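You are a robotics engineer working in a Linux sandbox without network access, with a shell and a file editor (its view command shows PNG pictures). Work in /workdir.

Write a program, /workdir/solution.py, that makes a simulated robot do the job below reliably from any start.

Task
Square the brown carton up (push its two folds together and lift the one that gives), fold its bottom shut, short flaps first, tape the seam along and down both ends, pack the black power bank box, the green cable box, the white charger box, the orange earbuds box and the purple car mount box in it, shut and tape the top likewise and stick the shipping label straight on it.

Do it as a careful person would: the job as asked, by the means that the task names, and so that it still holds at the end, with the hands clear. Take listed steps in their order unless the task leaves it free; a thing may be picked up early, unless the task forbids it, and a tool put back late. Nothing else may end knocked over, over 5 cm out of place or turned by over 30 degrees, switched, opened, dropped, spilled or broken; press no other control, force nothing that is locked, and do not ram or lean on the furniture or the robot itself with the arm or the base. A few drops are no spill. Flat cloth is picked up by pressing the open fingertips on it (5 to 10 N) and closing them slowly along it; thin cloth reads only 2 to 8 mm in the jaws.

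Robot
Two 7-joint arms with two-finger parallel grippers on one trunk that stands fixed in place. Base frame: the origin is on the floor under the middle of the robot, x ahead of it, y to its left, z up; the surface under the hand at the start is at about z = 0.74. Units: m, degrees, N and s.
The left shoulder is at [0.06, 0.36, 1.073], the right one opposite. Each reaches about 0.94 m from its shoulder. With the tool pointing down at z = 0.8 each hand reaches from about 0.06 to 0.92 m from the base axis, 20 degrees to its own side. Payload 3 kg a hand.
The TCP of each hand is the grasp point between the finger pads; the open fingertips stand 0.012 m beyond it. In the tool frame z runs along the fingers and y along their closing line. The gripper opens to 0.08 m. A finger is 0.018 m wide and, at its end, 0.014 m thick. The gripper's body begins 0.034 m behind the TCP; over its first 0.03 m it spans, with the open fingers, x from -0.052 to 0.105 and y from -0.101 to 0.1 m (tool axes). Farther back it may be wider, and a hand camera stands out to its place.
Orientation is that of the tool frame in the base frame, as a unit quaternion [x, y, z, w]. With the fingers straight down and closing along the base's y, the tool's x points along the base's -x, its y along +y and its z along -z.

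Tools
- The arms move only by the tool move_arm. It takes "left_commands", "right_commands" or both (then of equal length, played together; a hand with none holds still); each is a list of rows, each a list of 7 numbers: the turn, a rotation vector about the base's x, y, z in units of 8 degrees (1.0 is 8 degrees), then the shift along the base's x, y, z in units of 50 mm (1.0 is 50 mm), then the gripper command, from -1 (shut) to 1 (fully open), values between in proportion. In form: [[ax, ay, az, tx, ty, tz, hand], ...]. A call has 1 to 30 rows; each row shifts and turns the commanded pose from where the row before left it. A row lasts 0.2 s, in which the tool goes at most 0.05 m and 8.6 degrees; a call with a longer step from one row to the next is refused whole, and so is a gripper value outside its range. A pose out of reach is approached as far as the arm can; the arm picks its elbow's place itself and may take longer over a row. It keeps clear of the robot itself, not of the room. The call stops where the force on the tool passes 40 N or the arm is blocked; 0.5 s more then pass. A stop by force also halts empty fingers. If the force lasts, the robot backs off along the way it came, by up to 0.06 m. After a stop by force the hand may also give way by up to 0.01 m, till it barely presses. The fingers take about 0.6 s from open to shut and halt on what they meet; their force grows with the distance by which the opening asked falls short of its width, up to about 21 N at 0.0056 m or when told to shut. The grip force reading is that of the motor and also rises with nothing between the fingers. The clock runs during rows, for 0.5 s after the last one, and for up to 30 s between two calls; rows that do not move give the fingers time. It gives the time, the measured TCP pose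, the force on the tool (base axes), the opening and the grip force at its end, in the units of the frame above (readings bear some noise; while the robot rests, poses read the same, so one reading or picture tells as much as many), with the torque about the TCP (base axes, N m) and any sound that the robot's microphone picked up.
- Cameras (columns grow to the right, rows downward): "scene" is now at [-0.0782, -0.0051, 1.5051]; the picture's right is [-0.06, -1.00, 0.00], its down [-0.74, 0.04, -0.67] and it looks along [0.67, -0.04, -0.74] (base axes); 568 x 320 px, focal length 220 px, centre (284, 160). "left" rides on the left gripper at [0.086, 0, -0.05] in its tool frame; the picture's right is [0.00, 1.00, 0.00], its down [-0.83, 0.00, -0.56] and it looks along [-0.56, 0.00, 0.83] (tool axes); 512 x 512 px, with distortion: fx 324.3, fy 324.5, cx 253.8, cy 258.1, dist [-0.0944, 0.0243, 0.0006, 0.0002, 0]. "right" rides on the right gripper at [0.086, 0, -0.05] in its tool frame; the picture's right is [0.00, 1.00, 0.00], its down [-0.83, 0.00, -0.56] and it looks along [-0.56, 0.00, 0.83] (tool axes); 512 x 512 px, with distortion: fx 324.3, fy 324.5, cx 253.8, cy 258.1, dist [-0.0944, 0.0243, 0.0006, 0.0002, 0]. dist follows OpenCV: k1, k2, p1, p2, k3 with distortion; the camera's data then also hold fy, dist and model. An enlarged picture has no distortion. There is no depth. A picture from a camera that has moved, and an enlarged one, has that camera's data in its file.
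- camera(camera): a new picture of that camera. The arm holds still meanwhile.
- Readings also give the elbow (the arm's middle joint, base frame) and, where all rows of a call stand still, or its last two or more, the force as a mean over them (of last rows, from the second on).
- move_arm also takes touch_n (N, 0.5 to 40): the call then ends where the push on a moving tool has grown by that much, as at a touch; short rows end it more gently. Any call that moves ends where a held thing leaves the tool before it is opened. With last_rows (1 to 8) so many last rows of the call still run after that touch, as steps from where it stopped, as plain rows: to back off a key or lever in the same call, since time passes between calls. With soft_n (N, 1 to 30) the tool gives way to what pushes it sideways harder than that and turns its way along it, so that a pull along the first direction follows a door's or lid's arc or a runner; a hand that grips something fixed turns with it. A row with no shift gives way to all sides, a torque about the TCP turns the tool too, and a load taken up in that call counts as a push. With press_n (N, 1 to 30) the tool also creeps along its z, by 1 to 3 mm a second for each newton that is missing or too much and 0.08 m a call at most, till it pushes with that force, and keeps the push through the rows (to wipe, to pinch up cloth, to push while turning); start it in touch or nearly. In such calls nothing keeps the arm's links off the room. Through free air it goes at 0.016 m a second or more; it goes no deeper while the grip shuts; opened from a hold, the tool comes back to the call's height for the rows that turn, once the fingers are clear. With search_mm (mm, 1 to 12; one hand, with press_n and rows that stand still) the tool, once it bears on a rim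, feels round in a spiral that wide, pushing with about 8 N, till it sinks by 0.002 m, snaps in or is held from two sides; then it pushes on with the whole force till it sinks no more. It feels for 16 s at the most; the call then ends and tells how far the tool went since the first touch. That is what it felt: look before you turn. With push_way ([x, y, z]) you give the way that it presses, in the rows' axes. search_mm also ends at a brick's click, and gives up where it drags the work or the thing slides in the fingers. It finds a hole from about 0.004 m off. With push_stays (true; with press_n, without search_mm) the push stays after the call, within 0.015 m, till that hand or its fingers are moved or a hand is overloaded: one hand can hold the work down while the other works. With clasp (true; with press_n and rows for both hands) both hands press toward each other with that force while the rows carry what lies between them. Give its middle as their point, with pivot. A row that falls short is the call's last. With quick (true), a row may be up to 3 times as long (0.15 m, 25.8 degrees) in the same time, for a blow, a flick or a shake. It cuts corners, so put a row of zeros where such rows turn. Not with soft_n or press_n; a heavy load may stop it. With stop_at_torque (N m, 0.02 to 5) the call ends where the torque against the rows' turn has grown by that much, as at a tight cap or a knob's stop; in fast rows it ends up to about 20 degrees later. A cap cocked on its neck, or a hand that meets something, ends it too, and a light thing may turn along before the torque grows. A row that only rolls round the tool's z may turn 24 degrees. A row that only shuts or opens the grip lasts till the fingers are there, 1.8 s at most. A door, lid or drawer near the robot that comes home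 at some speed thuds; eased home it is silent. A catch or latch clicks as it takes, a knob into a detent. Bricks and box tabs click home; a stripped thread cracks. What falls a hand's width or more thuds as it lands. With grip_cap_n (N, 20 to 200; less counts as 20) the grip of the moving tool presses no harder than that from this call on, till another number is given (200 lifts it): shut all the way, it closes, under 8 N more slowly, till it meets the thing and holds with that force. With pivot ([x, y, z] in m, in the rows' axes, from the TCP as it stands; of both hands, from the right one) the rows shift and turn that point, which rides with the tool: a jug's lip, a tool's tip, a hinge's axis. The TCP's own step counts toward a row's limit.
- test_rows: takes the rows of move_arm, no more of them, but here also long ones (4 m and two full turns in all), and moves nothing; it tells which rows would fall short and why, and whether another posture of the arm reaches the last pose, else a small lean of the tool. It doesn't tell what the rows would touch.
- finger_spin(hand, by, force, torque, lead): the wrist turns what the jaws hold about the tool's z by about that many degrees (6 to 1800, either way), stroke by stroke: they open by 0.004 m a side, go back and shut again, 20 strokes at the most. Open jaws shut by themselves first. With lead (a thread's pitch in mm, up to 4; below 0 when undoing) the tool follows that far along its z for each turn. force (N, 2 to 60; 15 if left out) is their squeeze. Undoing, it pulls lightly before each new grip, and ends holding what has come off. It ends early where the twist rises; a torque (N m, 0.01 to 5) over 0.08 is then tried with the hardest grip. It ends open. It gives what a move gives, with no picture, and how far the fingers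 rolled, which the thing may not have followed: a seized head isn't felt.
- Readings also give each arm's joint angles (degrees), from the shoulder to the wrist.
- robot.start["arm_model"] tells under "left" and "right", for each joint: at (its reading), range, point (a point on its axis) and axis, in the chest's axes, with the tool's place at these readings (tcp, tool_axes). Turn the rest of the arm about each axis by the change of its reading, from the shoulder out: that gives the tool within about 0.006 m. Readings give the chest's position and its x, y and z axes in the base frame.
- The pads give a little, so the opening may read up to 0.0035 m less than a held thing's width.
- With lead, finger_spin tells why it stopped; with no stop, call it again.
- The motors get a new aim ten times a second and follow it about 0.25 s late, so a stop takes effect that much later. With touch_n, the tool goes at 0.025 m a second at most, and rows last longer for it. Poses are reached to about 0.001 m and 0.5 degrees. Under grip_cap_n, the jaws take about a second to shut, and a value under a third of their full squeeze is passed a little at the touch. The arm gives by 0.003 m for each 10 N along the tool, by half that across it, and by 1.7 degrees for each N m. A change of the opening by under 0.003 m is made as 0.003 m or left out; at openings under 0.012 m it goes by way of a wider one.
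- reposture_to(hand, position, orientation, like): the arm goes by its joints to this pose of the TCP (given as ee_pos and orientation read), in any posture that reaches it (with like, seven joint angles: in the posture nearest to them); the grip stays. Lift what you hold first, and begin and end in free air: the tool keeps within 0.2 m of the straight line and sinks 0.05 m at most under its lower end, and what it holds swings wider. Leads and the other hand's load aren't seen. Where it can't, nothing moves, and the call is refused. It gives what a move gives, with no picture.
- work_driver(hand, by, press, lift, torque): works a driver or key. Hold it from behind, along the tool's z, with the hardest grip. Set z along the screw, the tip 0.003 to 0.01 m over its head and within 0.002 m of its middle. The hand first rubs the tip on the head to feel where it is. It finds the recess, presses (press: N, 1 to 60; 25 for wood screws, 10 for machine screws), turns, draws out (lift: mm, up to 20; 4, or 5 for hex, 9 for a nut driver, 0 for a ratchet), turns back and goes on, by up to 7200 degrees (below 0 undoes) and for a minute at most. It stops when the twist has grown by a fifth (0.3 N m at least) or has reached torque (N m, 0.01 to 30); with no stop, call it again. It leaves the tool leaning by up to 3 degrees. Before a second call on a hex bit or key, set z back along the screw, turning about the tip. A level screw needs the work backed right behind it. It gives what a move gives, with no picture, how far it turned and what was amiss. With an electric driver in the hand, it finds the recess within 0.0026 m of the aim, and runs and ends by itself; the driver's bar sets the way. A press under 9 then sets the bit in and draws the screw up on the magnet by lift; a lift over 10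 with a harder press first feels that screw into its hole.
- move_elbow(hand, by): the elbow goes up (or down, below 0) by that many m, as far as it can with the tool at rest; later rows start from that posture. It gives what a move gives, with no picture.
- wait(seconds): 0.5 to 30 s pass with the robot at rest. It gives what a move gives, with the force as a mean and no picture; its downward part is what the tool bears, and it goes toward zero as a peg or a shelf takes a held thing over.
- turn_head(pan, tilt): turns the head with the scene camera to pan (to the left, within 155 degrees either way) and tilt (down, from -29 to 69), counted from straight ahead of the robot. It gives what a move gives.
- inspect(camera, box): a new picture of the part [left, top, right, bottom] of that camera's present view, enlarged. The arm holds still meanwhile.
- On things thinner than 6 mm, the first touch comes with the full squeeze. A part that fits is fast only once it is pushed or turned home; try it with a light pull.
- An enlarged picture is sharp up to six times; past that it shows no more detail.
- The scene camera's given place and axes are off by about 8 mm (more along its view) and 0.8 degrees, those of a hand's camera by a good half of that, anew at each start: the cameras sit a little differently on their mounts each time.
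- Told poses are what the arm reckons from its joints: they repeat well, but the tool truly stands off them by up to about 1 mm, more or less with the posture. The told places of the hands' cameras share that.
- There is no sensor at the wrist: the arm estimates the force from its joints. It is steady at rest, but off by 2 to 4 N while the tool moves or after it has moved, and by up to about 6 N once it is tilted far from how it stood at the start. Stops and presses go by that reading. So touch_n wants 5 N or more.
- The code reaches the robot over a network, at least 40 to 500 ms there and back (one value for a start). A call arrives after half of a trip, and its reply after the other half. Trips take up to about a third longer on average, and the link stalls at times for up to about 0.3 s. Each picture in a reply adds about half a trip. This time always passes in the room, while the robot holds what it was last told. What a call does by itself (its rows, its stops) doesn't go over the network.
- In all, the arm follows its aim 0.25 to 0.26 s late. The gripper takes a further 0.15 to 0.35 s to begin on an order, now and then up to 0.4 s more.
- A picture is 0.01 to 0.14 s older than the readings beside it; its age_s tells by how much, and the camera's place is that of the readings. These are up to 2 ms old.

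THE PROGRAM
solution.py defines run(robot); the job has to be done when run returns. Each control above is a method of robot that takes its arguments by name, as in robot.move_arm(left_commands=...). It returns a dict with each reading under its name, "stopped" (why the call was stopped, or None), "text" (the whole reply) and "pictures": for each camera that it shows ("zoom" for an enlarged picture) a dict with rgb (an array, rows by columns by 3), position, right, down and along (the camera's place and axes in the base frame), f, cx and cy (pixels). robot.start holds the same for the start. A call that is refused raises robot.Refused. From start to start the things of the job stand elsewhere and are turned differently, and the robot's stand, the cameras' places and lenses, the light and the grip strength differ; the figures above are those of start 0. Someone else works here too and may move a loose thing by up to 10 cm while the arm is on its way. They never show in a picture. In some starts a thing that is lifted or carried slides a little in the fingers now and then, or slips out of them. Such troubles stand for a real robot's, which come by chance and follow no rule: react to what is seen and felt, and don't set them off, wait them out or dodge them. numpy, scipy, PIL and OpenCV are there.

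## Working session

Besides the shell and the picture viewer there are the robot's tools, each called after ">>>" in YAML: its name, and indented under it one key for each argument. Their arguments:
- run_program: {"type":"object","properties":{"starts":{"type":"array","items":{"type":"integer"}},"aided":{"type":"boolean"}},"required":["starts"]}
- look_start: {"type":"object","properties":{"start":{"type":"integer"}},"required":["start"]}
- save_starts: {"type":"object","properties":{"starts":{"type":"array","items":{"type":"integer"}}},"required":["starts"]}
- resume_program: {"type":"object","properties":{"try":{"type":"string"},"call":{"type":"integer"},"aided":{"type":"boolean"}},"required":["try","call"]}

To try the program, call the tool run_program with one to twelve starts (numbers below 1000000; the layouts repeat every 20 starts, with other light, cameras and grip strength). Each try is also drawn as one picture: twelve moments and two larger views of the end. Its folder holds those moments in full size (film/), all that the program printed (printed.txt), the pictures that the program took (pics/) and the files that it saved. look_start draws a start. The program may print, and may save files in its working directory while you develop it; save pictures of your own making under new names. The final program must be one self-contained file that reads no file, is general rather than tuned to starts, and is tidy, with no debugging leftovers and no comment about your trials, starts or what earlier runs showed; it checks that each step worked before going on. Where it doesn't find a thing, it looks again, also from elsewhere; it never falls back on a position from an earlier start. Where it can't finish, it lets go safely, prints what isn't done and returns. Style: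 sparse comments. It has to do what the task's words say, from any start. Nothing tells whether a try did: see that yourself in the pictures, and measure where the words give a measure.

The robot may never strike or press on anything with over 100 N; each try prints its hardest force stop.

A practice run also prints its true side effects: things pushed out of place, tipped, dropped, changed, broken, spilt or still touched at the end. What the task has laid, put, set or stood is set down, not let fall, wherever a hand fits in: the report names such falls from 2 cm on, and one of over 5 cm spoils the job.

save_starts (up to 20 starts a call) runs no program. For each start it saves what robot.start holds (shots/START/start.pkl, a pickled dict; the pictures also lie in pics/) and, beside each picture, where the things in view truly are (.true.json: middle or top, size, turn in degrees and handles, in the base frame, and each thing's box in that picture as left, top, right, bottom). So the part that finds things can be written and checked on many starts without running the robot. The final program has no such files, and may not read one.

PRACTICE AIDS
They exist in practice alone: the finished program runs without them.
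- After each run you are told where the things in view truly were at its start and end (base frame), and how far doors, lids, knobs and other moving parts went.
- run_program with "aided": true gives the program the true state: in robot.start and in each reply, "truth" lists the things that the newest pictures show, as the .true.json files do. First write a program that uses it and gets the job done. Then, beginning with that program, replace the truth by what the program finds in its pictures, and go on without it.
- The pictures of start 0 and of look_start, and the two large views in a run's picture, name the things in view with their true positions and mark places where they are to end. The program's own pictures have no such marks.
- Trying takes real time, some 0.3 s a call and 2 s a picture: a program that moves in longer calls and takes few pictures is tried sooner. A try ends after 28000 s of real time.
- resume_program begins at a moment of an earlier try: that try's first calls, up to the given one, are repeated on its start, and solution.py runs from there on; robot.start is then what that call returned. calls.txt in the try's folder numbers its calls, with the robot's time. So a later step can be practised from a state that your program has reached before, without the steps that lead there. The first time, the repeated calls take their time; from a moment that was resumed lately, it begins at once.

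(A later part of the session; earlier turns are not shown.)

```bash
cd /workdir; sed -n 1,400p dev/p3_job.py
```

```text
from p2_vision import *

SKEW = -10  # the carton's turn while it is folded, packed and taped at its far end
PITCH = 27  # the lean of the hand that packs
# for each box: the hand's roll when it lets go, the height of what it is laid on, and how far under its top it is held
STOWAGE = dict(black=(22, 0, 0.003), green=(-18, 0.008, 0), white=(0, -0.003, 0.003), orange=(22, 0.028, 0.003), purple=(0, 0.03, 0.003))


def persist(step, recover, tries=3):
    for trial in range(tries):
        try:
            if trial:
                recover()
            return step()
        except Stuck as why:
            if trial == tries - 1:
                raise
            print(f'Trying again: {why}')


class Job(Eyes):
    def __init__(self, robot):
        super().__init__(robot)
        self.taken, self.mark = {}, np.zeros(6)

    def local(self, T, d):
        return shifted(T, self.K[:3, :3] @ d)

    def squeeze(self, across):
        return (self.load('left') - self.load('right')) @ across / 2

    def station(self, z):
        """Where the carton is worked on: clear of the leaflet, and with its far end in reach."""
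        return flat(min(self.edge + 0.12, 0.58) - 0.015 * (z < TABLE + 0.12), self.lane, z, SKEW)

    def step_back(self, *expected):
        self.withdraw(*HANDS)
        self.see_carton(*expected)

    def seize(self, h, thing, hold, opening, over):
        """Hovers over a thing, makes sure of its place and shuts the hand on it."""
        tried = pose()
        for trial in range(6):
            grasp = hold(thing.place)
            self.go(**{h: shifted(grasp, 0.078 * Z)}, over=over, grip={h: opening})
            if close(hold(self.find(thing, h)), grasp, 0.03, 15) and close(self.cmd[h], grasp, 0.1, 15):
                grasp = hold(thing.place)
                self.one(h, shifted(grasp, 0.05 * Z), speed=0.1, rest=1)
                if self.feel(h, grasp, 9 + 2 * trial) > 0.007:
                    opening = max(opening - 0.01, thing.size[0] + 0.014)
                elif close(grasp, tried, 0.004, 3) or self.is_still_there(thing, h):
                    self.move(grip={h: 0}, rest=4, grip_cap_n=200)
                    if self.holds(h, thing.size[0]):
                        return grasp
                    self.grip(**{h: opening}, rest=2)
                self.one(h, shifted(grasp, 0.078 * Z), speed=0.1)
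                tried = grasp
        raise Stuck(f'the hand does not get round the {thing.name}')

    def put_back(self, h):
        """Sets what a hand holds down where it was taken."""
        spot = self.taken.pop(h)
        self.feel(h, raised(self.cmd[h], 1.0), 20)
        self.go(**{h: shifted(spot, 0.04 * Z)}, over=1.0)
        self.feel(h, spot, 9)
        self.grip(**{h: self.gap(h) + 0.02}, rest=2)

    def let_go(self):
        for h in list(self.taken):
            with suppress(Stuck):
                self.put_back(h)
        for step in (self.return_gun, partial(self.park, 'right'), partial(self.withdraw, 'left')):
            with suppress(Stuck):
                step()

    # ---- squaring up

    def centre_blank(self):
        def press(s, C, z):
            return C @ pose([0, -0.075 + s * 0.12, z + 0.0235 - 0.0015 * s], aim(-Z, s * Y))

        goal = flat(self.edge + 0.13, self.bound - 0.148, TABLE, 0)
        self.go(*[press(s, self.blank.place, 0.1) for s in SIDES], over=0.95, grip=dict(left=0.04, right=0.04))
        for trial in range(5):
            C = self.see(self.blank, *HANDS, half=0.22)
            if close(C, goal, 0.005 + 0.002 * trial, 2):
                return
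            self.pairs(press, (C, 0.1), (C, 0.012), speed=0.15, free=True)
            self.pairs(press, (C, -0.003), speed=0.04, rest=2)
            self.pairs(press, *[(between(C, goal, t), -0.003) for t in (0.25, 0.5, 0.75, 1)], speed=0.06, rest=1)
            self.pairs(press, (goal, 0.1), free=True)
            self.blank.place = goal
        raise Stuck('the flat carton does not slide to a free place')

    def open_blank(self):
        self.centre_blank()
        C, tight = self.blank.place, -0.001

        def folds(s, opened, rolled, slid=0, out=0, up=0):
            """A finger's side on one of the two folds, while the tube opens and rolls over its right fold."""
            if s > 0:
                p = [0, 0.218 * cosd(rolled), 0.218 * sind(rolled) + 0.004]
                tilt, deep = max(0, opened - rolled - 37), 0.0095
            else:
                p = [0, -0.149 * cosd(opened - rolled), 0.149 * sind(opened - rolled) + 0.003]
                tilt = np.interp(opened, [10, 30], [-6, 0]) + max(0, rolled - 35)
                deep = np.interp(opened, [14, 45], [0.0115, 0.006])
            p = np.add(p, [-0.01, -0.108 + 0.127 * slid + s * (out + tight * (opened < 65)), up])
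            return C @ pose(p, turn(X, -s * tilt) @ aim(-Z, s * Y)) @ pose([0.009, 0, -deep])

        self.pairs(folds, (0, 0, 0, 0.01, 0.07), (0, 0, 0, 0.01, 0.012), speed=0.15, free=True)
        self.pairs(folds, (0, 0, 0, 0.01), (0, 0), speed=0.03, rest=2)
        while (lack := 8.5 - self.squeeze(C[:3, 1])) > 1.2 and tight > -0.006:
            tight -= min(lack / 2700, 0.002)
            self.pairs(folds, (0, 0), speed=0.03, rest=2)
        self.pairs(folds, (8, 8), (14, 11), (22, 13), speed=0.04, rest=2)
        for step in ((30, 15), (38, 17), (45, 19), (53, 22), (60, 24)):
            if self.squeeze(C[:3, 1]) < 4:
                raise Stuck('the fingers slid off the folds')
            self.pairs(folds, step, speed=0.02, rest=2)
        self.pairs(folds, (70, 27), (80, 30), (90, 34), (98, 38, 0.1), (106, 43, 0.2), (114, 48, 0.3), (122, 53, 0.4),
                   (130, 57, 0.5), (134, 60, 0.5), speed=0.065, rest=20)
        self.pairs(folds, (125, 63, 0.6), (115, 67, 0.7), (105, 71, 0.85), (96, 74, 1), (88, 76, 1), speed=0.07, rest=1)
        self.move(shifted(self.cmd['left'], 0.05 * Y), shifted(self.cmd['right'], -0.03 * Y), speed=0.04)
        self.move(shifted(self.cmd['left'], [0, 0.04, 0.02]), shifted(self.cmd['right'], [0, -0.01, 0.14]), free=True)
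        return self.see_tube(C @ pose([0, -0.061, END]))

    @staticmethod
    def clasp(s, frame, grasp, out):
        """A hand whose fingertips meet a long wall."""
        x, z, roll, pitch = grasp
        return frame @ pose([x, s * (SIDE + out), z], turn(Y, roll) @ turn(X, s * pitch) @ aim(-s * Y, Z)) @ TIP

    def tumble(self, begin, end, grasp, reach, lift):
        """Clasps the carton and turns it a quarter round its short axis, top away from the robot."""
        def way(t):
            T = between(begin, end, t)
            T[2, 3] = TABLE + reach[0] * cosd(90 * t) + reach[1] * sind(90 * t) + lift
            return T @ pose(R=turn(Y, 90 * t))

        self.pairs(self.clasp, (begin, grasp, 0.022), speed=0.1, free=True)
        self.pairs(self.clasp, (begin, grasp, 0.004), speed=0.05)
        for out in (-0.005, -0.007, -0.009):
            self.pairs(self.clasp, (begin, grasp, out), speed=0.02, rest=2)
            if self.squeeze(begin[:3, 1]) > 6:
                break
        else:
            raise Stuck('the carton is not between the hands')
        final = end @ pose(R=turn(Y, 90))
        self.pairs(self.clasp, *[(way(t), grasp, out) for t in np.linspace(0, 1, 13)], speed=0.1, rest=1)
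        self.pairs(self.clasp, (final, grasp, out), speed=0.03, rest=2)
        self.pairs(self.clasp, (final, grasp, 0.035), speed=0.04, free=True)

    def leave_folds(self):
        for h, s in zip(HANDS, SIDES):
            self.feel(h, shifted(self.tcp(h), s * 0.02 * Y), 20)
        self.withdraw(*HANDS)

    def square_up(self):
        tube, grasp = persist(self.open_blank, self.leave_folds), (-0.005, 0.045, -90, 0)
        near = [self.clasp(1, tube, grasp, 0.11), self.clasp(-1, tube, grasp, 0.03)]
        self.move(*[[shifted(T, 0.05 * Z), T] for T in near], grip=dict(left=0.06, right=0.06))
        end = self.station(TABLE + 0.127)
        self.tumble(tube, end, grasp, (END, 0.127), 0.015)
        self.K, self.flaps = end @ pose(0.05 * Z), [0, 0, 0, 0]
        self.see_carton()

    # ---- folding

    def fold_shorts(self):
        def hand(s, x, z):
            lean = about(np.array([-s * (x - 0.047), 0, z]), Y, -7 if s > 0 else 2)
            return self.K @ lean @ pose([-s * x, 0, z], aim(-Z, s * Y)) @ TIP

        self.go(*[hand(s, 0.142, 0.103) for s in SIDES], over=self.K[2, 3] + 0.143, grip=dict(left=0, right=0))
        self.pairs(hand, (0.142, 0.06), (0.131, 0.06), speed=0.1)
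        for gap in (0.03, 0.055, 0.08):
            self.grip(left=gap, right=gap)
        self.pairs(hand, (0.121, 0.044), (0.116, 0.029), (0.116, 0.009), (0.12, 0.001), (0.127, -0.004), (0.127, -0.018),
                   speed=0.06, rest=12)
        self.pairs(hand, (0.127, 0.1))
        self.move(*[self.local(self.cmd[h], [s * 0.06, s * 0.17, 0.02]) for h, s in zip(HANDS, SIDES)], free=True)
        self.see_carton(*self.flaps[:2], 64, 64)
        if min(self.flaps[2:]) < 45:
            raise Stuck('a short flap stays up')

    def fold_longs(self):
        """Ends with the left hand holding both long flaps down."""
        def tips(z):
            return self.K @ pose([0, 0.04, z], aim(-Z, Y)) @ TIP

        def right(a, lift=0, r=0.0725):
            off = np.interp(a, [35, 50, 60, 70, 80, 90], [0, 0.002, 0.0036, 0.006, 0.007, 0.003])
            tilt = np.interp(a, [0, 35, 50, 60, 70, 80, 90], [12, 34, 38, 42, 45, 48, 50])
            p = [0.085, r * sind(a) - off * cosd(a) - HINGE, r * cosd(a) + off * sind(a) + lift]
            return self.K @ pose(p, aim([0, sind(tilt), -cosd(tilt)], -Y)) @ TIP

        def left(a, lift=0):
            r = np.interp(a, [50, 90], [0.0725, 0.077])
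            return self.K @ pose([-0.07, HINGE - r * sind(a), r * cosd(a) + lift], DOWN) @ TIP

        rest = self.flaps[1] - 1
        self.go(self.local(tips(0.12), 0.13 * Y), self.local(right(rest, 0.05), -0.1 * Y), grip=dict(left=0.08, right=0))
        if rest < 30:
            # the short flaps have to be held level while the first long one passes over their edges
            self.move(tips(0.1), right(rest, 0.03), free=True)
            self.move([tips(0.04), tips(-0.007)], speed=0.08, rest=2)
            self.move(right=[right(a) for a in np.linspace(rest, 35, 9)], speed=0.04, rest=1)
            self.move([tips(0.01), self.local(tips(0.1), [-0.04, 0.003, 0]), self.local(tips(0.1), [-0.06, 0.12, 0.01])])
        else:
            self.move(right=right(rest, 0.03), free=True)
        self.move(right=[right(a) for a in np.linspace(max(rest, 40), 90, 11)] + [right(90, r=0.066)], speed=0.05, rest=1)
        self.go(self.local(left(self.flaps[0], 0.035), 0.1 * Y), grip=dict(left=0))
        self.move(left(self.flaps[0], 0.035), free=True)
        self.see_carton(self.flaps[0], 90, 90, 90)
        rest = self.flaps[0]
        self.move([left(rest, 0.015)] + [left(a) for a in np.linspace(rest, 84, 13)] + [left(90, 0.002)], speed=0.045, rest=1)
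        self.grip(left=0.02, rest=2)
        self.cmd['left'] = self.tcp('left')
        self.bear('left', left(90, 0.001), -Z, 10)
        self.move(right=[self.local(self.cmd['right'], d) for d in ([0, -0.02, 0.03], [0, -0.15, 0.09])], speed=0.15, free=True)
        self.see_carton(90, 90)
        if min(self.flaps[:2]) < 75:
            raise Stuck('a long flap stays up')

    def shut_longs(self):
        persist(self.fold_longs, partial(self.step_back, 55, 55))

    def shut_bottom(self):
        persist(self.fold_shorts, self.step_back)
        self.shut_longs()

    def shut_top(self):
        persist(self.fold_shorts, self.step_back)
        persist(self.unsplay, self.step_back)
        self.shut_longs()

    # ---- taping

    def rolling(self, x, z, lean, twist=0, frame=None, droop=None):
        """The TCP for a roller at x, z, a handle that leans toward +x, and a gun that has twisted so far in the jaws."""
        R = np.column_stack([-Z, X, -Y]) @ turn(Z, -lean)
        G = (self.K if frame is None else frame) @ pose([x, 0, z], R) @ pose(-ROLLER)
        return G @ about(self.held, Z, -twist) @ self.in_hand(droop)

    def carry(self, goal):
        """Brings the gun to a pose, low over the table."""
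        gun = pieces_of([solid for sag in (0, 20) for solid in gun_model(inv(self.in_hand(self.droop + sag)))])
        body = pieces_of([block(pose(), (-0.05, 0.03), (-0.103, 0.103), (-0.11, -0.034)), disc(pose(), 0, 0, 0.035, (-0.28, -0.2))])
        way = [shifted(T, Z * max(0, TABLE + 0.02 - at(T, gun)[..., 2].min(), TABLE + 0.095 - at(T, body)[..., 2].min()))
               for T in self.swing('right', goal, 0)[1:-1]]
        self.move(right=way, free=True, grip_cap_n=200)

    def on_gun(self, G, roll, droop):
        return G @ pose(self.held, turn(X, roll) @ self.in_hand(droop)[:3, :3])

    def room(self, T, *others):
        """How far the right hand at T stays from what stands round it."""
        hand = pieces_of(hand_model(T, 0.055) + [block(T, (-0.052, 0.11), (-0.02, 0.02), (-0.085, -0.044))])
        carton, feeder = slab(self.K, (2 * SIDE, 2 * END, 0.2)), slab(self.label.place @ pose(0.026 * X), (0.118, 0.12, 0.08))
        leaflet = block(pose([self.edge + 0.42, 0, TABLE], turn(Y, 15)), (0, 0.1), (-0.5, 0.5), (0, 0.28))
        things = [carton, feeder, leaflet, *hand_model(self.tcp('left'), self.gap('left')), *others]
        return min(clearance(hand, things), hand[..., 2].min() - TABLE)

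    def roomiest(self, poses, *others):
        """The first of these poses that the right hand reaches with room to spare, else the one with the most room."""
        ranked = sorted(poses, key=lambda T: -min(self.room(T, *others), 0.004))
        return next(filter(self.arms['right'].reaches, ranked[:15]), ranked[0])

    def hold_gun(self, G):
        """The grasp for taping; where the gun lies badly for that, any that gets round its handle."""
        usual, roll = self.on_gun(G, -10, -9), Gun.roll(G)
        if not roll and self.room(usual) > -0.005 and self.arms['right'].reaches(usual):
            return usual
        ways = product((0, 180), (-0.045, -0.07, -0.095, -0.12), (0, 0.01), (0, 20, -25), (0, -12, 12))
        return self.roomiest([G @ pose([u, -0.0165, 0], turn(X, -roll)) @ pose(up * Z, turn(X, lean) @ turn(Y, -droop) @ turn(Z, side) @ DOWN)
                              for side, u, up, droop, lean in ways], *gun_model(G)[1:])

    def right_gun(self, G, grasp):
        """Drags a fallen gun toward its place, tips it toward its proper side and lets it go."""
        middle, roll = at(G, [0, -0.0165, 0]), Gun.roll(G)
        swerve = np.clip((yaw_of(self.gun.home) - yaw_of(G) + 180) % 360 - 180, -30, 30)
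        drags = [shifted(about(middle, Z, swerve * k) @ grasp, (self.gun.home[:3, 3] - middle) * [t, t, 0] + 0.008 * Z)
                 for t, k in product((1, 0.5), (1, -1, 0))]
        with suppress(Stuck):
            T = self.roomiest(drags)
            self.move(right=[shifted(grasp, 0.008 * Z), T], speed=0.05, spin=20)
            if roll:
                axis = (T @ inv(grasp) @ G)[:3, 0] * [1, 1, 0]
                T = self.roomiest([shifted(about(T[:3, 3], axis, tip) @ T, up * Z) for up in np.arange(0.04, 0.17, 0.015)
                                   for tip in ((100, -100) if abs(roll) > 90 else (-0.6 * roll,))])
                self.move(right=[raised(self.cmd['right'], T[2, 3]), T], speed=0.08, spin=25)
        self.gun.place = self.cmd['right'] @ inv(grasp) @ G
        self.grip(right=0.07, rest=4)
        self.feel('right', self.cmd['right'] @ pose(-0.06 * Z), 20)
        self.park('right')

    def lift_gun(self):
        self.held, self.droop = np.array([-0.033, -0.0165, 0.001]), -9
        for _ in range(5):
            grasp, G = self.seize('right', self.gun, self.hold_gun, 0.055, 0.95), self.gun.place
            if close(grasp, self.on_gun(G, -10, -9), 0.001, 1):
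                self.move(right=shifted(self.on_gun(G, 0, -9), 0.08 * Z), speed=0.06, rest=1)
                if not close(G, self.gun.home, 0.12, 40):
                    self.go(right=shifted(self.on_gun(self.gun.home, 0, -9), 0.1 * Z), over=1.0)
                return
            self.right_gun(G, grasp)
            self.find(self.gun, 'right')
        raise Stuck('the tape gun cannot be picked up')

    def take_gun(self):
        self.park('right')
        self.lift_gun()
        spot = flat(np.clip(self.gun.home[0, 3], 0.52, 0.6), self.gun.home[1, 3] - 0.02, TABLE, -45)

        def stand(z, droop):
            return self.rolling(0, 0, -10, frame=spot @ pose(z * Z, turn(X, -22)), droop=droop)

        self.carry(stand(0.06, 0))
        self.see_held_gun()
        for _ in range(3):
            if self.droop < -4:
                break
            # the gun sags in the jaws: stand it on its roller and turn the hand back
            self.move(right=stand(0.032, self.droop), speed=0.1, free=True)
            self.bear('right', stand(0.018, self.droop), -Z, 8)
            pressed = self.cmd['right'] @ inv(stand(0, self.droop))
            self.move(right=pressed @ stand(0, -8), spin=25, rest=2, grip_cap_n=22)
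            self.move(right=stand(0.06, -8), speed=0.06, free=True, grip_cap_n=200)
            self.droop = -9
            self.see_held_gun()
        self.carry(self.local(self.rolling(END + 0.026, -0.04, 45), -0.14 * Y))
        self.see_held_gun()
        if self.held[0] < -0.053:
            raise Stuck('the tape gun has slid in the jaws')

    def return_gun(self):
        if not self.holds('right', 0.022):
            return self.withdraw('right')
        spot = raised(shifted(self.on_gun(self.gun.home, -5, 0), 0.005 * Z), TABLE + 0.039)
        if at(inv(self.K), self.cmd['right'][:3, 3])[1] > -0.1:
            self.feel('right', self.local(self.cmd['right'], 0.015 * turn(Y, self.mark[2]) @ Z), 25)
            self.move(right=raised(self.cmd['right'], self.K[2, 3] + 0.22), grip_cap_n=200)
            self.move(right=self.local(self.cmd['right'], [0.1 * (self.mark[0] < 0), -0.15, 0.03]))
        self.carry(shifted(spot, 0.08 * Z))
        self.move(right=shifted(spot, 0.04 * Z), speed=0.1, rest=1)
        self.feel('right', spot, 15)
        self.gun.place = self.gun.home
        self.grip(right=0.05, rest=3)
        self.move(right=shifted(spot, 0.1 * Z), speed=0.1, free=True)

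    def stow_gun(self):
        """Sees to it that the gun lies where it was, also after it has slipped from the hand."""
        for _ in range(5):
            with suppress(Stuck):
                self.return_gun()
                if close(self.find(self.gun, 'right'), self.gun.home, 0.02, 12):
                    return self.park('right')
                self.lift_gun()
        print('The tape gun is not back in its place.')
        self.park('right')

    def track(self, *marks, speed=0.035):
        """Leads the roller through marks: x and z on the carton, its normal there, lean, twist and clearance."""
        way = []
        for mark in marks:
            a, b = self.mark, np.r_[mark, [0] * (6 - len(mark))]
            n = int(max(abs(b - a)[2] / 15, abs(b - a)[3] / 5)) + 1
            for x, z, normal, lean, twist, clear in np.linspace(a, b, n + 1)[1:]:
                way.append(self.rolling(x + (0.01 + clear) * sind(normal), z + (0.01 + clear) * cosd(normal), lean, twist))
            self.mark = b
        self.move(right=way, speed=speed, spin=26, rest=2)
        return self.heard

    def twist(self):
        return max(0, self.gap('right') - self.slack) / 0.00031

    def hear_tape(self, heard, part):
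        """Tape rips off the roll, except where some lies already."""
        if 'rip' not in heard and part not in self.laid:
            raise Stuck(f'no tape comes off on the {part}')
        self.laid.add(part)

    def tape_far_end(self):
        self.mark = np.array([END, -0.058, 90, 45, 0, 0.016])
        start = self.rolling(END + 0.026, -0.058, 45)
        self.move(right=[raised(start, self.cmd['right'][2, 3]), start], speed=0.12, free=True, grip_cap_n=22)
        self.slack = self.gap('right')
        for twist in np.arange(2, 9):
            self.track((END, -0.058, 90, 45, twist))
            if self.twist() > 1:
                break
        for _ in range(3):
            twist += 1.5
            if self.track((END, -0.04, 90, 45, twist)).strip().endswith('rip'):
                break
            self.track((END, -0.058, 90, 45, twist + 1))
        self.hear_tape(self.heard + self.track((END, TOP, 90, 40, twist + 2.5)), 'far wall')
        self.track((END, TOP, 90, 35, twist + 2.5, 0.002), (END, TOP, 30, 25, 2, 0.012), (END - 0.007, TOP, 0, 25, 0, 0.014))
        self.settle('right')
```

```bash
cd /workdir; sed -n 400,720p dev/p3_job.py
```

```text
        self.settle('right')
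        self.see_held_gun()
        twist = self.twist()
        self.track((END - 0.007, TOP, 0, 25, twist, 0.012), (END - 0.007, TOP, 0, 25, twist, -0.002))
        heard = self.track((END - 0.025, TOP, 0, 25, -2, -0.001)) + self.track((0.03, TOP, 0, 22, -3.5))
        self.track((0.03, TOP, 0, 22, -3.5, 0.004), (0.036, TOP, 0, 20, 0, 0.012))
        self.hear_tape(heard, 'flaps')

    def press_seam(self, x=-0.07):
        hold = self.K @ pose([x, 0, 0], DOWN) @ TIP
        self.go(shifted(hold, 0.014 * Z))
        self.move(grip=dict(left=0.06), rest=2, free=True)
        self.bear('left', hold, -Z, 12)

    def slide(self, goal, *hands):
        """Drags the carton by the left hand's press on it."""
        way = [between(self.K, goal, t) @ inv(self.K) for t in (0.33, 0.67, 1)]
        self.move(**{h: [T @ self.cmd[h] for T in way] for h in hands}, speed=0.06, rest=2)
        self.K = goal

    def side_press(self, z):
        return self.K @ pose([0, 0.06, z + 0.005], aim([0, -sind(25), -cosd(25)], Y)) @ TIP

    def make_room(self):
        """Slides the half-taped carton away from the trunk and moves the left hand off the seam."""
        self.press_seam()
        self.slide(flat(min(0.62, self.edge + 0.275), min(0.07, self.bound - 0.12), self.K[2, 3], 0), *HANDS)
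        self.move([shifted(self.cmd['left'], 0.04 * Z), self.local(self.cmd['left'], [0, 0.13, 0.04])])
        self.go(self.local(self.side_press(0.04), [-0.03, 0.07, 0]), grip=dict(left=0.07))
        self.see_carton()
        self.move(self.side_press(0.015), speed=0.12, free=True)
        self.bear('left', self.side_press(0), -Z, 14)
        self.settle('right')
        self.see_held_gun()

    def tape_near_end(self):
        self.track((0.05, TOP, 0, 22, 0, 0.012), (0.05, TOP, 0, 22, -2.5))
        self.track((-0.095, TOP, 0, 25, -4))
        self.track((-END, TOP, 0, 22, -4.3), (-END, TOP, -45, 8, -5.3), (-END, TOP, -90, -8, -6.3))
        heard = self.track((-END, -0.005, -90, -22, -7), (-END, -0.012, -90, -38, -7.7))
        heard += self.track((-END, -0.022, -90, -60, -8.7), (-END, -0.032, -90, -66, -9.7))
        if 'rip' not in heard:
            # the tape has lost the wall at the corner: roll it on again
            self.track((-END, -0.032, -90, -76, -11), (-END, -0.012, -90, -76, -11.5))
            self.track((-END, -0.032, -90, -72, -12))
        self.track((-END, -0.06, -90, -62, -12))
        for lean in (-52, -47, -43, -39, -35):
            if 'snap' in self.track((-END, -0.06, -90, lean, -12)):
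                break
        self.move(right=[self.rolling(-0.15, -0.055, -40, -6), self.rolling(-0.15, 0.04, -35, -6)], speed=0.1, free=True, grip_cap_n=200)
        self.mark[2] = 0

    def begin_seam(self):
        if not close(self.K, self.station(self.K[2, 3]), 0.03, 8):
            self.slide(self.station(self.K[2, 3]), 'left')
            self.see_carton()
        self.take_gun()
        self.tape_far_end()

    def start_over(self):
        self.return_gun()
        self.park('right')
        self.see_carton()
        if self.load('left')[2] < 4 or abs(at(inv(self.K), self.tcp('left')[:3, 3])[1]) > 0.012:
            self.step_back(55, 55)
            self.shut_longs()

    def fetch_back(self):
        """Drags the shut carton to the station by its far half, since a pull at the near end would tip it."""
        for _ in range(3):
            if not close(self.K, self.station(self.K[2, 3]), 0.012, 4):
                self.press_seam(0.05)
                self.slide(self.station(self.K[2, 3]), 'left')
                self.move(shifted(self.cmd['left'], 0.04 * Z))
                self.see_carton()
        self.press_seam()

    def seal(self):
        """Tapes the seam that the left hand holds shut; does it over if the tape does not show all along."""
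        self.laid = set()
        for trial in range(3):
            persist(self.begin_seam, self.start_over, 7)
            try:
                self.make_room()
                self.tape_near_end()
            except Stuck as why:
                print(f'Taping was cut short: {why}')
            self.stow_gun()
            self.withdraw('left')
            shut, spots = self.see_tape()
            if all(spots):
                return
            if trial < 2:
                (self.fetch_back if shut else self.shut_longs)()
        raise Stuck('the tape does not lie all along the seam')

    # ---- packing

    def flip(self):
        def stand_on_end():
            begin, grasp = self.K @ pose(-0.05 * Z), (-0.06, 0.008, -20, 0)
            self.go(*[self.clasp(s, begin, grasp, 0.05) for s in SIDES], over=1.0, grip=dict(left=0.06, right=0.06))
            self.tumble(begin, middle, grasp, (0.127, END), 0.012)

        middle, end = flat(self.edge + 0.2, self.lane, TABLE + END, 0), self.station(TABLE + 0.0525)
        persist(stand_on_end, self.step_back)
        self.pairs(self.clasp, *[(middle, (-0.06 * t, 0.06 - 0.01 * t, 70 - 160 * t, 8 * t), 0.035) for t in np.linspace(0, 1, 5)])
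        self.tumble(middle, end, (-0.06, 0.05, -90, 8), (END, 0.0525), 0.012)
        self.move(*[self.local(self.cmd[h], [0, s * 0.03, 0.15]) for h, s in zip(HANDS, SIDES)], free=True)
        self.K, self.flaps = end @ pose(0.0505 * Z), [0, 0, 0, 0]
        self.see_carton()
        persist(self.splay, partial(self.step_back, -20, -20))

    def splay(self):
        def hand(s, a, lift=0):
            r, tilt = 0.062, np.interp(a, [-18, 0, 40], [17, 10, 0])
            p = [0, s * (0.068 + r * sind(a) - 0.002 * cosd(a)), r * cosd(a) + 0.002 * sind(a) + lift]
            return self.K @ pose(p, turn(X, -s * tilt) @ aim(-Z, s * Y)) @ TIP

        self.go(*[hand(s, -18, 0.045) for s in SIDES], over=0.98, grip=dict(left=0.06, right=0.06))
        self.pairs(hand, (-18,), speed=0.1)
        self.pairs(hand, *[(a,) for a in range(-10, 71, 10)], speed=0.05, rest=5)
        self.pairs(hand, (35, 0.01), (30, 0.07), speed=0.1)
        self.park(*HANDS)
        self.see_carton(-34, -34)
        if max(self.flaps[:2]) > -22:
            raise Stuck('a long flap stays in the way')

    def in_carton(self, roll, z):
        return self.K @ pose([0.064 * sind(roll), 0.018, z - 0.095], turn(Y, -roll) @ turn(X, PITCH) @ aim(-Z, Y))

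    def sort_out(self, box):
        """Pushes a box over that has landed on a narrow side, or drags one that lies hemmed in back to where it was."""
        scan = self.scan('left', box.place[:3, 3])
        B, score, stance = max(((*stance.within(*scan), stance) for stance in [box, *box.tipped()]), key=lambda f: f[1])
        top = pose(box.take(B, score)[:3, 3], aim(-Z, Y)) @ TIP
        if stance is not box:
            way = B[:3, 1] * np.sign(B[:3, 1] @ (self.mat.place - B)[:3, 3])
            self.go(shifted(top, 0.03 * Z - 0.04 * way), over=0.985, grip=dict(left=0))
            self.move([shifted(top, k * way - 0.007 * Z) for k in (-0.04, 0.01)], speed=0.04)
            box.place = shifted(B, way * stance.size[2] * 0.8 - Z * (stance.size[2] - box.size[2]))
        elif box.on_mat(B) and not close(B, box.home, 0.01, 180):
            self.go(shifted(top, 0.015 * Z), over=0.985, grip=dict(left=0))
            self.bear('left', top, -Z, 6)
            self.move(shifted(self.cmd['left'], (box.home - B)[:3, 3]), speed=0.04, rest=1)
            box.place = pose(box.home[:3, 3], B[:3, :3])
        self.move(raised(self.cmd['left'], 0.985), free=True)

    def fetch(self, box):
        far = 1 if box.place[0, 3] > 0.6 else -1

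        def hold(B):
            B = B @ flat(0, 0, -STOWAGE[box.colour][2], 180 * (B[0, 0] < 0))
            ways = [B @ pose(R=turn(Y, -s * PITCH) @ aim(-Z, s * X)) for s in (far, -far)]
            return next(filter(self.arms['left'].reaches, ways), ways[0])

        def take():
            self.go(raised(hold(box.place), 0.985), over=0.985, grip=dict(left=0.08))
            return self.seize('left', box, hold, 0.08, 0)

        self.taken['left'] = grasp = persist(take, partial(self.sort_out, box))
        self.move(shifted(grasp, 0.03 * Z), speed=0.08)
        self.go(self.local(self.in_carton(0, 0.25), 0.2 * Y), over=0.985)
        self.straighten('left', 25)

    def stow(self, box):
        (width, _, height), (roll, level, deep), known = box.size, STOWAGE[box.colour], (self.K, self.flaps)
        self.move(self.in_carton(0, 0.23), free=True)
        with suppress(Stuck):
            self.see_carton(hands=['left'])
        if close(known[0], self.K, 0.007, 3):
            self.K, self.flaps = known  # the box in the hand makes this look the rougher one
        if not self.holds('left', width):
            raise Stuck(f'the {box.name} has left the hand')
        z = level + (height - deep) * cosd(roll) + width / 2 * abs(sind(roll))
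        self.move([self.in_carton(0, 0.23), self.in_carton(0, z + 0.045)], speed=0.12)
        self.move([self.in_carton(roll * k, z + 0.045 - 0.025 * k) for k in (0.33, 0.67, 1)], speed=0.05, spin=25, rest=1)
        if self.feel('left', self.in_carton(roll, z), 7) > 0.016:
            raise Stuck(f'something is in the way of the {box.name}')
        self.grip(left=0.08 if roll else width + 0.012, rest=1)
        self.taken.clear()
        if roll:
            self.move([self.in_carton(roll * k, level + height + 0.033) for k in (1, 0.5, 0)], speed=0.06, spin=25)
            self.push_aside(box)
        else:
            self.move(self.in_carton(0, 0.23), speed=0.15, free=True)

    def push_aside(self, box):
        """The hand's body keeps it from the end walls, so opening jaws push a box there."""
        roll, level, _ = STOWAGE[box.colour]
        back, low = -np.sign(roll) * 10, level + 0.03 if level > 0.02 else 0.027
        self.grip(left=0)
        self.move([self.in_carton(back, level + box.size[2] + 0.025), self.in_carton(back, low), self.in_carton(0, low)], speed=0.05)
        for gap in (0.022, 0.044, 0.066):
            self.grip(left=gap)
        self.move(self.in_carton(0, 0.23), grip=dict(left=0.05), speed=0.15, free=True)

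    def regrip(self, box):
        """Takes up a box that has slipped into the middle of the carton; one that lies off the middle is pushed on."""
        level = 0.031 if STOWAGE[box.colour][1] > 0.02 else -0.003
        self.move(self.in_carton(0, level + box.size[2] + 0.04), grip=dict(left=0.08), speed=0.12, free=True)
        if self.feel('left', self.in_carton(0, level + box.size[2]), 7) < 0.007:
            self.grip(left=0, rest=4)
        self.move(self.in_carton(0, level + box.size[2] + 0.04), speed=0.06)
        if not self.holds('left', box.size[0]):
            self.push_aside(box)

    def pack(self, box):
        for _ in range(6):
            try:
                if not self.holds('left', box.size[0]):
                    self.fetch(box)
                self.stow(box)
                if self.sees_inside(box):
                    return
            except Stuck as why:
                print(f'Packing was cut short: {why}')
                if self.after_mishap(box):
                    return
        raise Stuck(f'the {box.name} is not in the carton')

    def after_mishap(self, box):
        """Gets ready for another go at a box; tells if it has got into the carton all the same."""
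        self.feel('left', raised(self.cmd['left'], 0.985), 30)
        if self.holds('left', box.size[0]):
            self.go(self.local(self.in_carton(0, 0.25), 0.2 * Y))
            self.see_carton()
            return False
        self.taken.clear()
        self.go(self.in_carton(0, 0.23), over=0.985, grip=dict(left=0.05))
        if not self.sees_inside(box):
            return False
        if STOWAGE[box.colour][0]:
            with suppress(Stuck):
                self.regrip(box)
            self.move(raised(self.cmd['left'], self.in_carton(0, 0.23)[2, 3]), speed=0.15, free=True)
        return not self.holds('left', box.size[0])

    def unsplay(self):
        def hand(s, y, z):
            return self.K @ pose([0, s * y, z], turn(X, -s * 10) @ aim(-Z, s * Y)) @ TIP

        self.go(*[hand(s, 0.15, 0.1) for s in SIDES], over=0.98, grip=dict(left=0.06, right=0.06))
        self.pairs(hand, (0.15, 0.048), (0.135, 0.048), speed=0.1)
        self.pairs(hand, (0.088, 0.05), (0.079, 0.05), speed=0.04, rest=5)
        self.pairs(hand, (0.12, 0.05), (0.13, 0.12), speed=0.1, free=True)
        self.see_carton(-7, -7)

    # ---- labelling

    @staticmethod
    def pinch(frame, y, z, pitch):
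        return frame @ pose([-0.05, y, z], aim([0, cosd(pitch), -sind(pitch)], -X))

    def take_label(self):
        self.move(right=pose([0.45, -0.5, 1.1], DOWN), grip=dict(right=0.04))
        L = self.see(self.label, 'right', half=0.12)
        self.repose('right', self.pinch(L, -0.08, 0.12, 35), [-40, 20, 0, 120, 35, 90, -70])
        self.move(right=self.pinch(L, -0.08, 0.001, 35), free=True)
        L = self.see(self.label, 'right', half=0.12)
        self.move(right=[self.pinch(L, -0.08, 0.001, 35), self.pinch(L, -0.031, 0.001, 35), self.pinch(L, -0.031, 0.011, 31)],
                  speed=0.04, rest=1)
        self.move(grip=dict(right=0), rest=3, grip_cap_n=22)
        self.taken['right'] = self.cmd['right']
        self.move(right=self.pinch(L, -0.031, 0.06, 25), speed=0.04)
        self.move(right=self.pinch(L, -0.031, 0.14, 6), speed=0.1, rest=1)

    def stick_label(self):
        S = self.K @ pose([0, -0.036, TOP])

        def thumb(x, z):
            return S @ pose([x, 0, z], DOWN) @ TIP

        def offer():
            self.take_label()
            self.move(right=[self.pinch(S, -0.06, 0.11, 6), self.pinch(S, -0.031, 0.05, 6)], free=True)
            self.go(thumb(0.04, 0.11), over=0.98, grip=dict(left=0.04))
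            return S @ inv(self.see_held_label(S))

        F = persist(offer, self.let_go)
        self.move(right=[self.pinch(F, -0.031, 0.05, 6), self.pinch(F, -0.031, 0.025, 6)], speed=0.03, rest=1)
        self.move(thumb(0.04, 0.012), speed=0.1)
        self.bear('left', thumb(0.04, 0), -Z, 8)
        down = at(inv(S), self.cmd['left'][:3, 3])[2] - 0.012
        self.taken.clear()
        self.move(right=self.pinch(F, -0.031, 0.031, 6), grip=dict(right=0.012), speed=0.01, rest=2)
        self.move(right=self.pinch(F, -0.065, 0.031, 6), speed=0.03, rest=1)
        self.move(right=self.pinch(F, -0.17, 0.1, 10))
        for gap, spots in ((0.04, (0.046, 0.023, 0, -0.023, -0.046)), (0.012, (-0.046, -0.015, 0.015, 0.046))):
            self.move(shifted(self.cmd['left'], 0.012 * Z), speed=0.06)
            self.grip(left=gap)
            for x in spots:
                self.move([thumb(x, 0.01), thumb(x, down)], speed=0.05, rest=2)
                self.move(thumb(x, 0.01), speed=0.06)
        self.move(thumb(0.03, 0.16), grip=dict(left=0.08), free=True)
        self.see_stuck_label(S)
        self.park(*HANDS)

    def steps(self):
        return [('finding the things', self.survey), ('squaring the carton up', self.square_up),
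                ('folding its bottom shut', self.shut_bottom), ('taping its bottom', self.seal), ('turning it upright', self.flip),
                *[(f'packing the {box.name}', partial(self.pack, box)) for box in self.boxes],
                ('folding its top shut', self.shut_top), ('taping its top', self.seal), ('sticking the label on', self.stick_label)]


def run(robot):
    job = Job(robot)
    steps = job.steps()
    while steps:
        try:
            steps[0][1]()
        except (Stuck, ValueError, cv2.error) as why:
            job.let_go()
            print(f'Stopped: {why}. Not done: {", ".join(what for what, _ in steps)}.')
            return
        steps.pop(0)
    print('The carton is packed, taped and labelled.')
```

```bash
cd /workdir; cat dev/p5_drill.py; cat dev/data.py; cat tmp/d94.py; echo ------; cat tmp/g95.py; echo -----; cat tmp/c95.py
```

```text
# ---- practice only: made-up mishaps
class Drill(Logged):
    def __init__(self, robot):
        super().__init__(robot)
        self.rng = np.random.default_rng(int(self.head.rgb.astype(int).sum()))
        self.jam = self.rng.random() < 0.6
        names = self.rng.permutation(['black', 'green', 'white', 'orange', 'purple']).tolist()
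        self.tip = set(names[:2])
        self.lose = {c: int(self.rng.integers(3)) for c in self.rng.permutation(['black', 'green', 'orange'])[:1]}
        self.drop, self.carries, self.box = (0, 0), 0, None

    def pairs(self, make, *way, **k):
        super().pairs(make, *way, **k)
        if make.__name__ == 'folds' and way == ((38, 17),) and self.jam:
            self.jam = False
            self.log('   !! DRILL jam')
            raise Stuck('drill')

    def slip(self, h, gap):
        self.grip(**{h: gap}, rest=5)
        self.grip(**{h: 0}, rest=2)
        raise Stuck('drill')

    def carry(self, goal):
        self.carries += 1
        n, t = self.drop
        kind = 'back' if sys._getframe(1).f_code.co_name == 'return_gun' else 'stand' if self.carries == 1 else 'far'
        if kind != n:
            return super().carry(goal)
        self.drop = (0, 0)
        super().carry(between(self.cmd['right'], goal, t))
        self.log('   !! DRILL drop', n, t)
        self.slip('right', 0.05)

    def pack(self, box):
        self.box = box
        try:
            super().pack(box)
        except Stuck as e:
            self.log('   !! DRILL gave up', e)
            self.let_go()
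        self.box = None

    def go(self, left=None, right=None, **k):
        box = self.box
        if box and box.colour in self.tip and sys._getframe(1).f_code.co_name == 'fetch' and self.holds('left', box.size[0]):
            self.tip.discard(box.colour)
            T = shifted(self.cmd['left'], 0.05 * Z)
            s = np.sign(self.mat.place[1, 3] - T[1, 3]) * np.sign(box.place[0, 0])
            for a in (s * 56, -s * 56):
                G = about(T[:3, 3], box.place[:3, 0], a) @ T
                if self.arms['left'].solve(G, self.joints('left'))[1] < 0.002:
                    self.move([T, G])
                    break
            self.log('   !! DRILL tip', box.colour)
            self.slip('left', 0.08)
        super().go(left, right, **k)

    def move(self, left=None, right=None, **k):
        super().move(left, right, **k)
        box = getattr(self, 'box', None)
        if box and box.colour in self.lose and sys._getframe(1).f_code.co_name == 'stow' and self.opening['left'] == 0:
            self.lose[box.colour] -= 1
            if self.lose[box.colour] < 0:
                del self.lose[box.colour]
                self.log('   !! DRILL lose', box.colour)
                self.slip('left', box.size[0] + 0.008)

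    def gun_drill(self):
        self.log('===== gun_drill')
        self.fetch_back()
        for kind in self.rng.permutation(['stand', 'far', 'back'])[:2]:
            self.carries, self.drop = 0, (kind, float(self.rng.choice([0.4, 0.7, 1] if kind != 'back' else [0, 0.3, 0.6])))
            with suppress(Stuck):
                persist(self.take_gun, self.start_over, 3)
            self.stow_gun()
            self.log('   !! drill end', self.tell(self.gun, 12), np.round(apart(self.gun.place, self.gun.home), 3))
        self.drop = (0, 0)
        self.withdraw('left')
        self.see_carton()

    def steps(self):
        steps = super().steps()
        return steps[:4] + [('drill', self.gun_drill)] + steps[4:-2]


Job = Drill
import sys,pickle,glob,os,time; sys.path.insert(0,'/workdir/dev')
from p2_vision import *
from sheet import sheet,lab
np.set_printoptions(precision=4,suppress=True,linewidth=200)
RUNS=sorted(d for d in glob.glob('/workdir/runs/0[89]*_start*')+glob.glob('/workdir/runs/1*_start*') if len(glob.glob(d+'/rec_*survey.pkl'))>=8)
def recs(run,tag): return [dict(pickle.load(open(f,'rb')),file=f) for f in sorted(glob.glob(f'{run}/rec_*_{tag}.pkl'))]
def fix_of(run):
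    f=run+'/fix.pkl'
    if not os.path.exists(f): pickle.dump(calibrate([View(p['cam'],p) for r in recs(run,'survey') for p in r['pics']]),open(f,'wb'))
    return pickle.load(open(f,'rb'))
_s0=pickle.load(open('/workdir/shots/0/start.pkl','rb'))
ARMS={h:Arm(_s0['arm_model'][h],pose(_s0['chest position'],np.array(_s0['chest axes']).T)) for h in HANDS}
def views_of(r,fix):
    scr=[s for h in HANDS for s in arm_model(ARMS[h],r['joints'][h],r['tcp'][h],r['gap'][h])]
    return [View(p['cam'],p,fix[p['cam']],scr) for p in r['pics']]
def draw(v,solids,col=(0,255,0),im=None,up=2,screens=()):
    im=cv2.resize(v.rgb,None,fx=up,fy=up,interpolation=cv2.INTER_CUBIC) if im is None else im
    e=pieces_of(solids); ok=~hidden(v.origin,e.mean(1),solids+v.screens+list(screens)); px=v.pixels(e[ok])
    for a,b in px[v.shows(px,-50).all(1)]:
        a,b=a+.15*(b-a),b+.15*(a-b)
        cv2.line(im,tuple((((a+.5)*up-.5)*16).astype(int)),tuple((((b+.5)*up-.5)*16).astype(int)),col,1,cv2.LINE_AA,4)
    return im
def err(A,B):
    D=inv(B)@A; return np.r_[D[:2,3]*1000,yaw_of(D)].round(1)
def show(log): return np.clip(np.exp(np.nan_to_num(log))-12,0,255).astype(np.uint8)
def survey_of(run):
    fix=fix_of(run); R=recs(run,'survey'); t={}
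    for r in R: t.update(r['truth'])
    return [v for r in R for v in views_of(r,fix)],t
def tag(run): return run[-11:].split('/')[-1].replace('_start','.')
def true_carton(r):
    seen,old=r['truth'],r['guess']; z=old[2,3]; flaps=[np.nan]*4; K=None; shear=np.nan
    if 'brown carton inside' in seen:
        t=seen['brown carton inside']; K=flat(*t['top'][:2],z,(t['yaw']+90)%180-90)
    elif 'brown carton' in seen:
        t=seen['brown carton']; F=flat(*t['centre'][:2],z,(t['yaw']+90)%180-90); K=F@pose([0,-0.076*np.sign((inv(old)@F)[1,3]),0])
    if K is None: return None,flaps
    for n,f in seen.items():
        if n.endswith('flap'):
            c=at(inv(K),f.get('centre',f.get('top')))
            if ('bottom' in n)==(z>0.88): flaps[(0 if c[1]>0 else 1) if 'back' in n or 'front' in n else (2 if c[0]<0 else 3)]=f['now']
    return K,flaps
import sys; sys.path.insert(0,'/workdir/dev')
from data import *
def at_call(run,lo,hi,tag='*'):
    out=[]
    for f in sorted(glob.glob(f'/workdir/runs/{run}/rec_*_{tag}.pkl'),key=lambda f:int(f.split('rec_')[1].split('_')[0])):
        n=int(f.split('rec_')[1].split('_')[0])
        if lo<=n<=hi: out.append(dict(pickle.load(open(f,'rb')),n=n))
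    return out
def pics(run,lo,hi,cams='lrs'):
    return [lab(p['rgb'],f"{run[-3:]} {r['n']} {p['cam'][0]}") for r in at_call(run,lo,hi) for p in r['pics'] if p['cam'][0] in cams]
if __name__=='__main__':
    ims=[]
    for a in sys.argv[4:]:
        s,lo,hi,*c=a.split(':'); ims+=pics(s if '_' in s else '094_start'+s,int(lo),int(hi),*c)
    print(len(ims)); sheet(ims,sys.argv[1],int(sys.argv[2]),int(sys.argv[3]))
------
from d94 import *
import importlib.util
run='094_start141'
for run,lo,hi in (('094_start141',22,60),('094_start147',22,47),('094_start148',40,47),('094_start149',22,60)):
  for r in at_call(run,lo,hi,'see'):
    if len(r['pics'])<3: continue
    vs=views_of(r,r['fix']); T=r['places']['flat carton']; t=r['truth'].get('brown carton'); t0=time.time()
    o=f"{run[-3:]} {r['n']} wall {r['truth'].get('brown carton left wall',{}).get('now')}"
    for op in (0,3,5.5,8):
        p,s=search(vs,lambda p:blank_model(moved(T,p),op),np.zeros(3),Thing.SPANS,1); F=moved(T,p)
        o+=f" | {s:.2f} {np.round((F[:2,3]-t['centre'][:2])*1000).astype(int) if t else ''}"
    print(o,round(time.time()-t0,1))
-----
from d94 import *
from multiprocessing import Pool
import data
def cm(K): return lambda p: carton_model(moved(K,p),p[3],p[4:],0 if K[2,3]>TABLE+.14 else 90)
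spans=(0.02,0.02,6,3,12,12,12,12)
def thick(arm,joints,T,gap):
    points = arm.chain(joints)[1]
    return hand_model(T, gap) + [disc(pose(p, aim(q - p, [0.3, 0.5, 0.8])), 0, 0, 0.085, (-0.06, round(norm(q - p), 2) + 0.06))
                                 for p, q in ((points[1], points[3]), (points[3], points[5]))]
def one(f):
    r=pickle.load(open(f,'rb'))
    if [p['cam'] for p in r['pics']]!=['left','scene']: return
    K=r['guess']; Kt,_=true_carton(r); out=[]
    vs=views_of(r,r['fix']); old=data.arm_model; data.arm_model=thick; vt=views_of(r,r['fix']); data.arm_model=old
    for v in (vs,vs[:1],vt):
        p,s=search(v,cm(K),np.r_[0,0,0,0,r['flaps']],spans,1)
        out+=[s,*(err(moved(K,p),Kt) if Kt is not None else [np.nan]*3)]
    return out+[r['gap']['left']]
fs=sorted(glob.glob('/workdir/runs/09[34]_start*/rec_*_see_carton.pkl'))
with Pool(4) as P: R=np.array([x for x in P.map(one,fs) if x])
print(len(R))
for k,n in enumerate(('both','left','thick')):
    a=R[:,4*k:4*k+4]; print(n,'share',np.percentile(a[:,0],[0,2,10,50]).round(2),'err',np.nanpercentile(abs(a[:,1:]),[50,90,100],axis=0).T.round(1).tolist())
```

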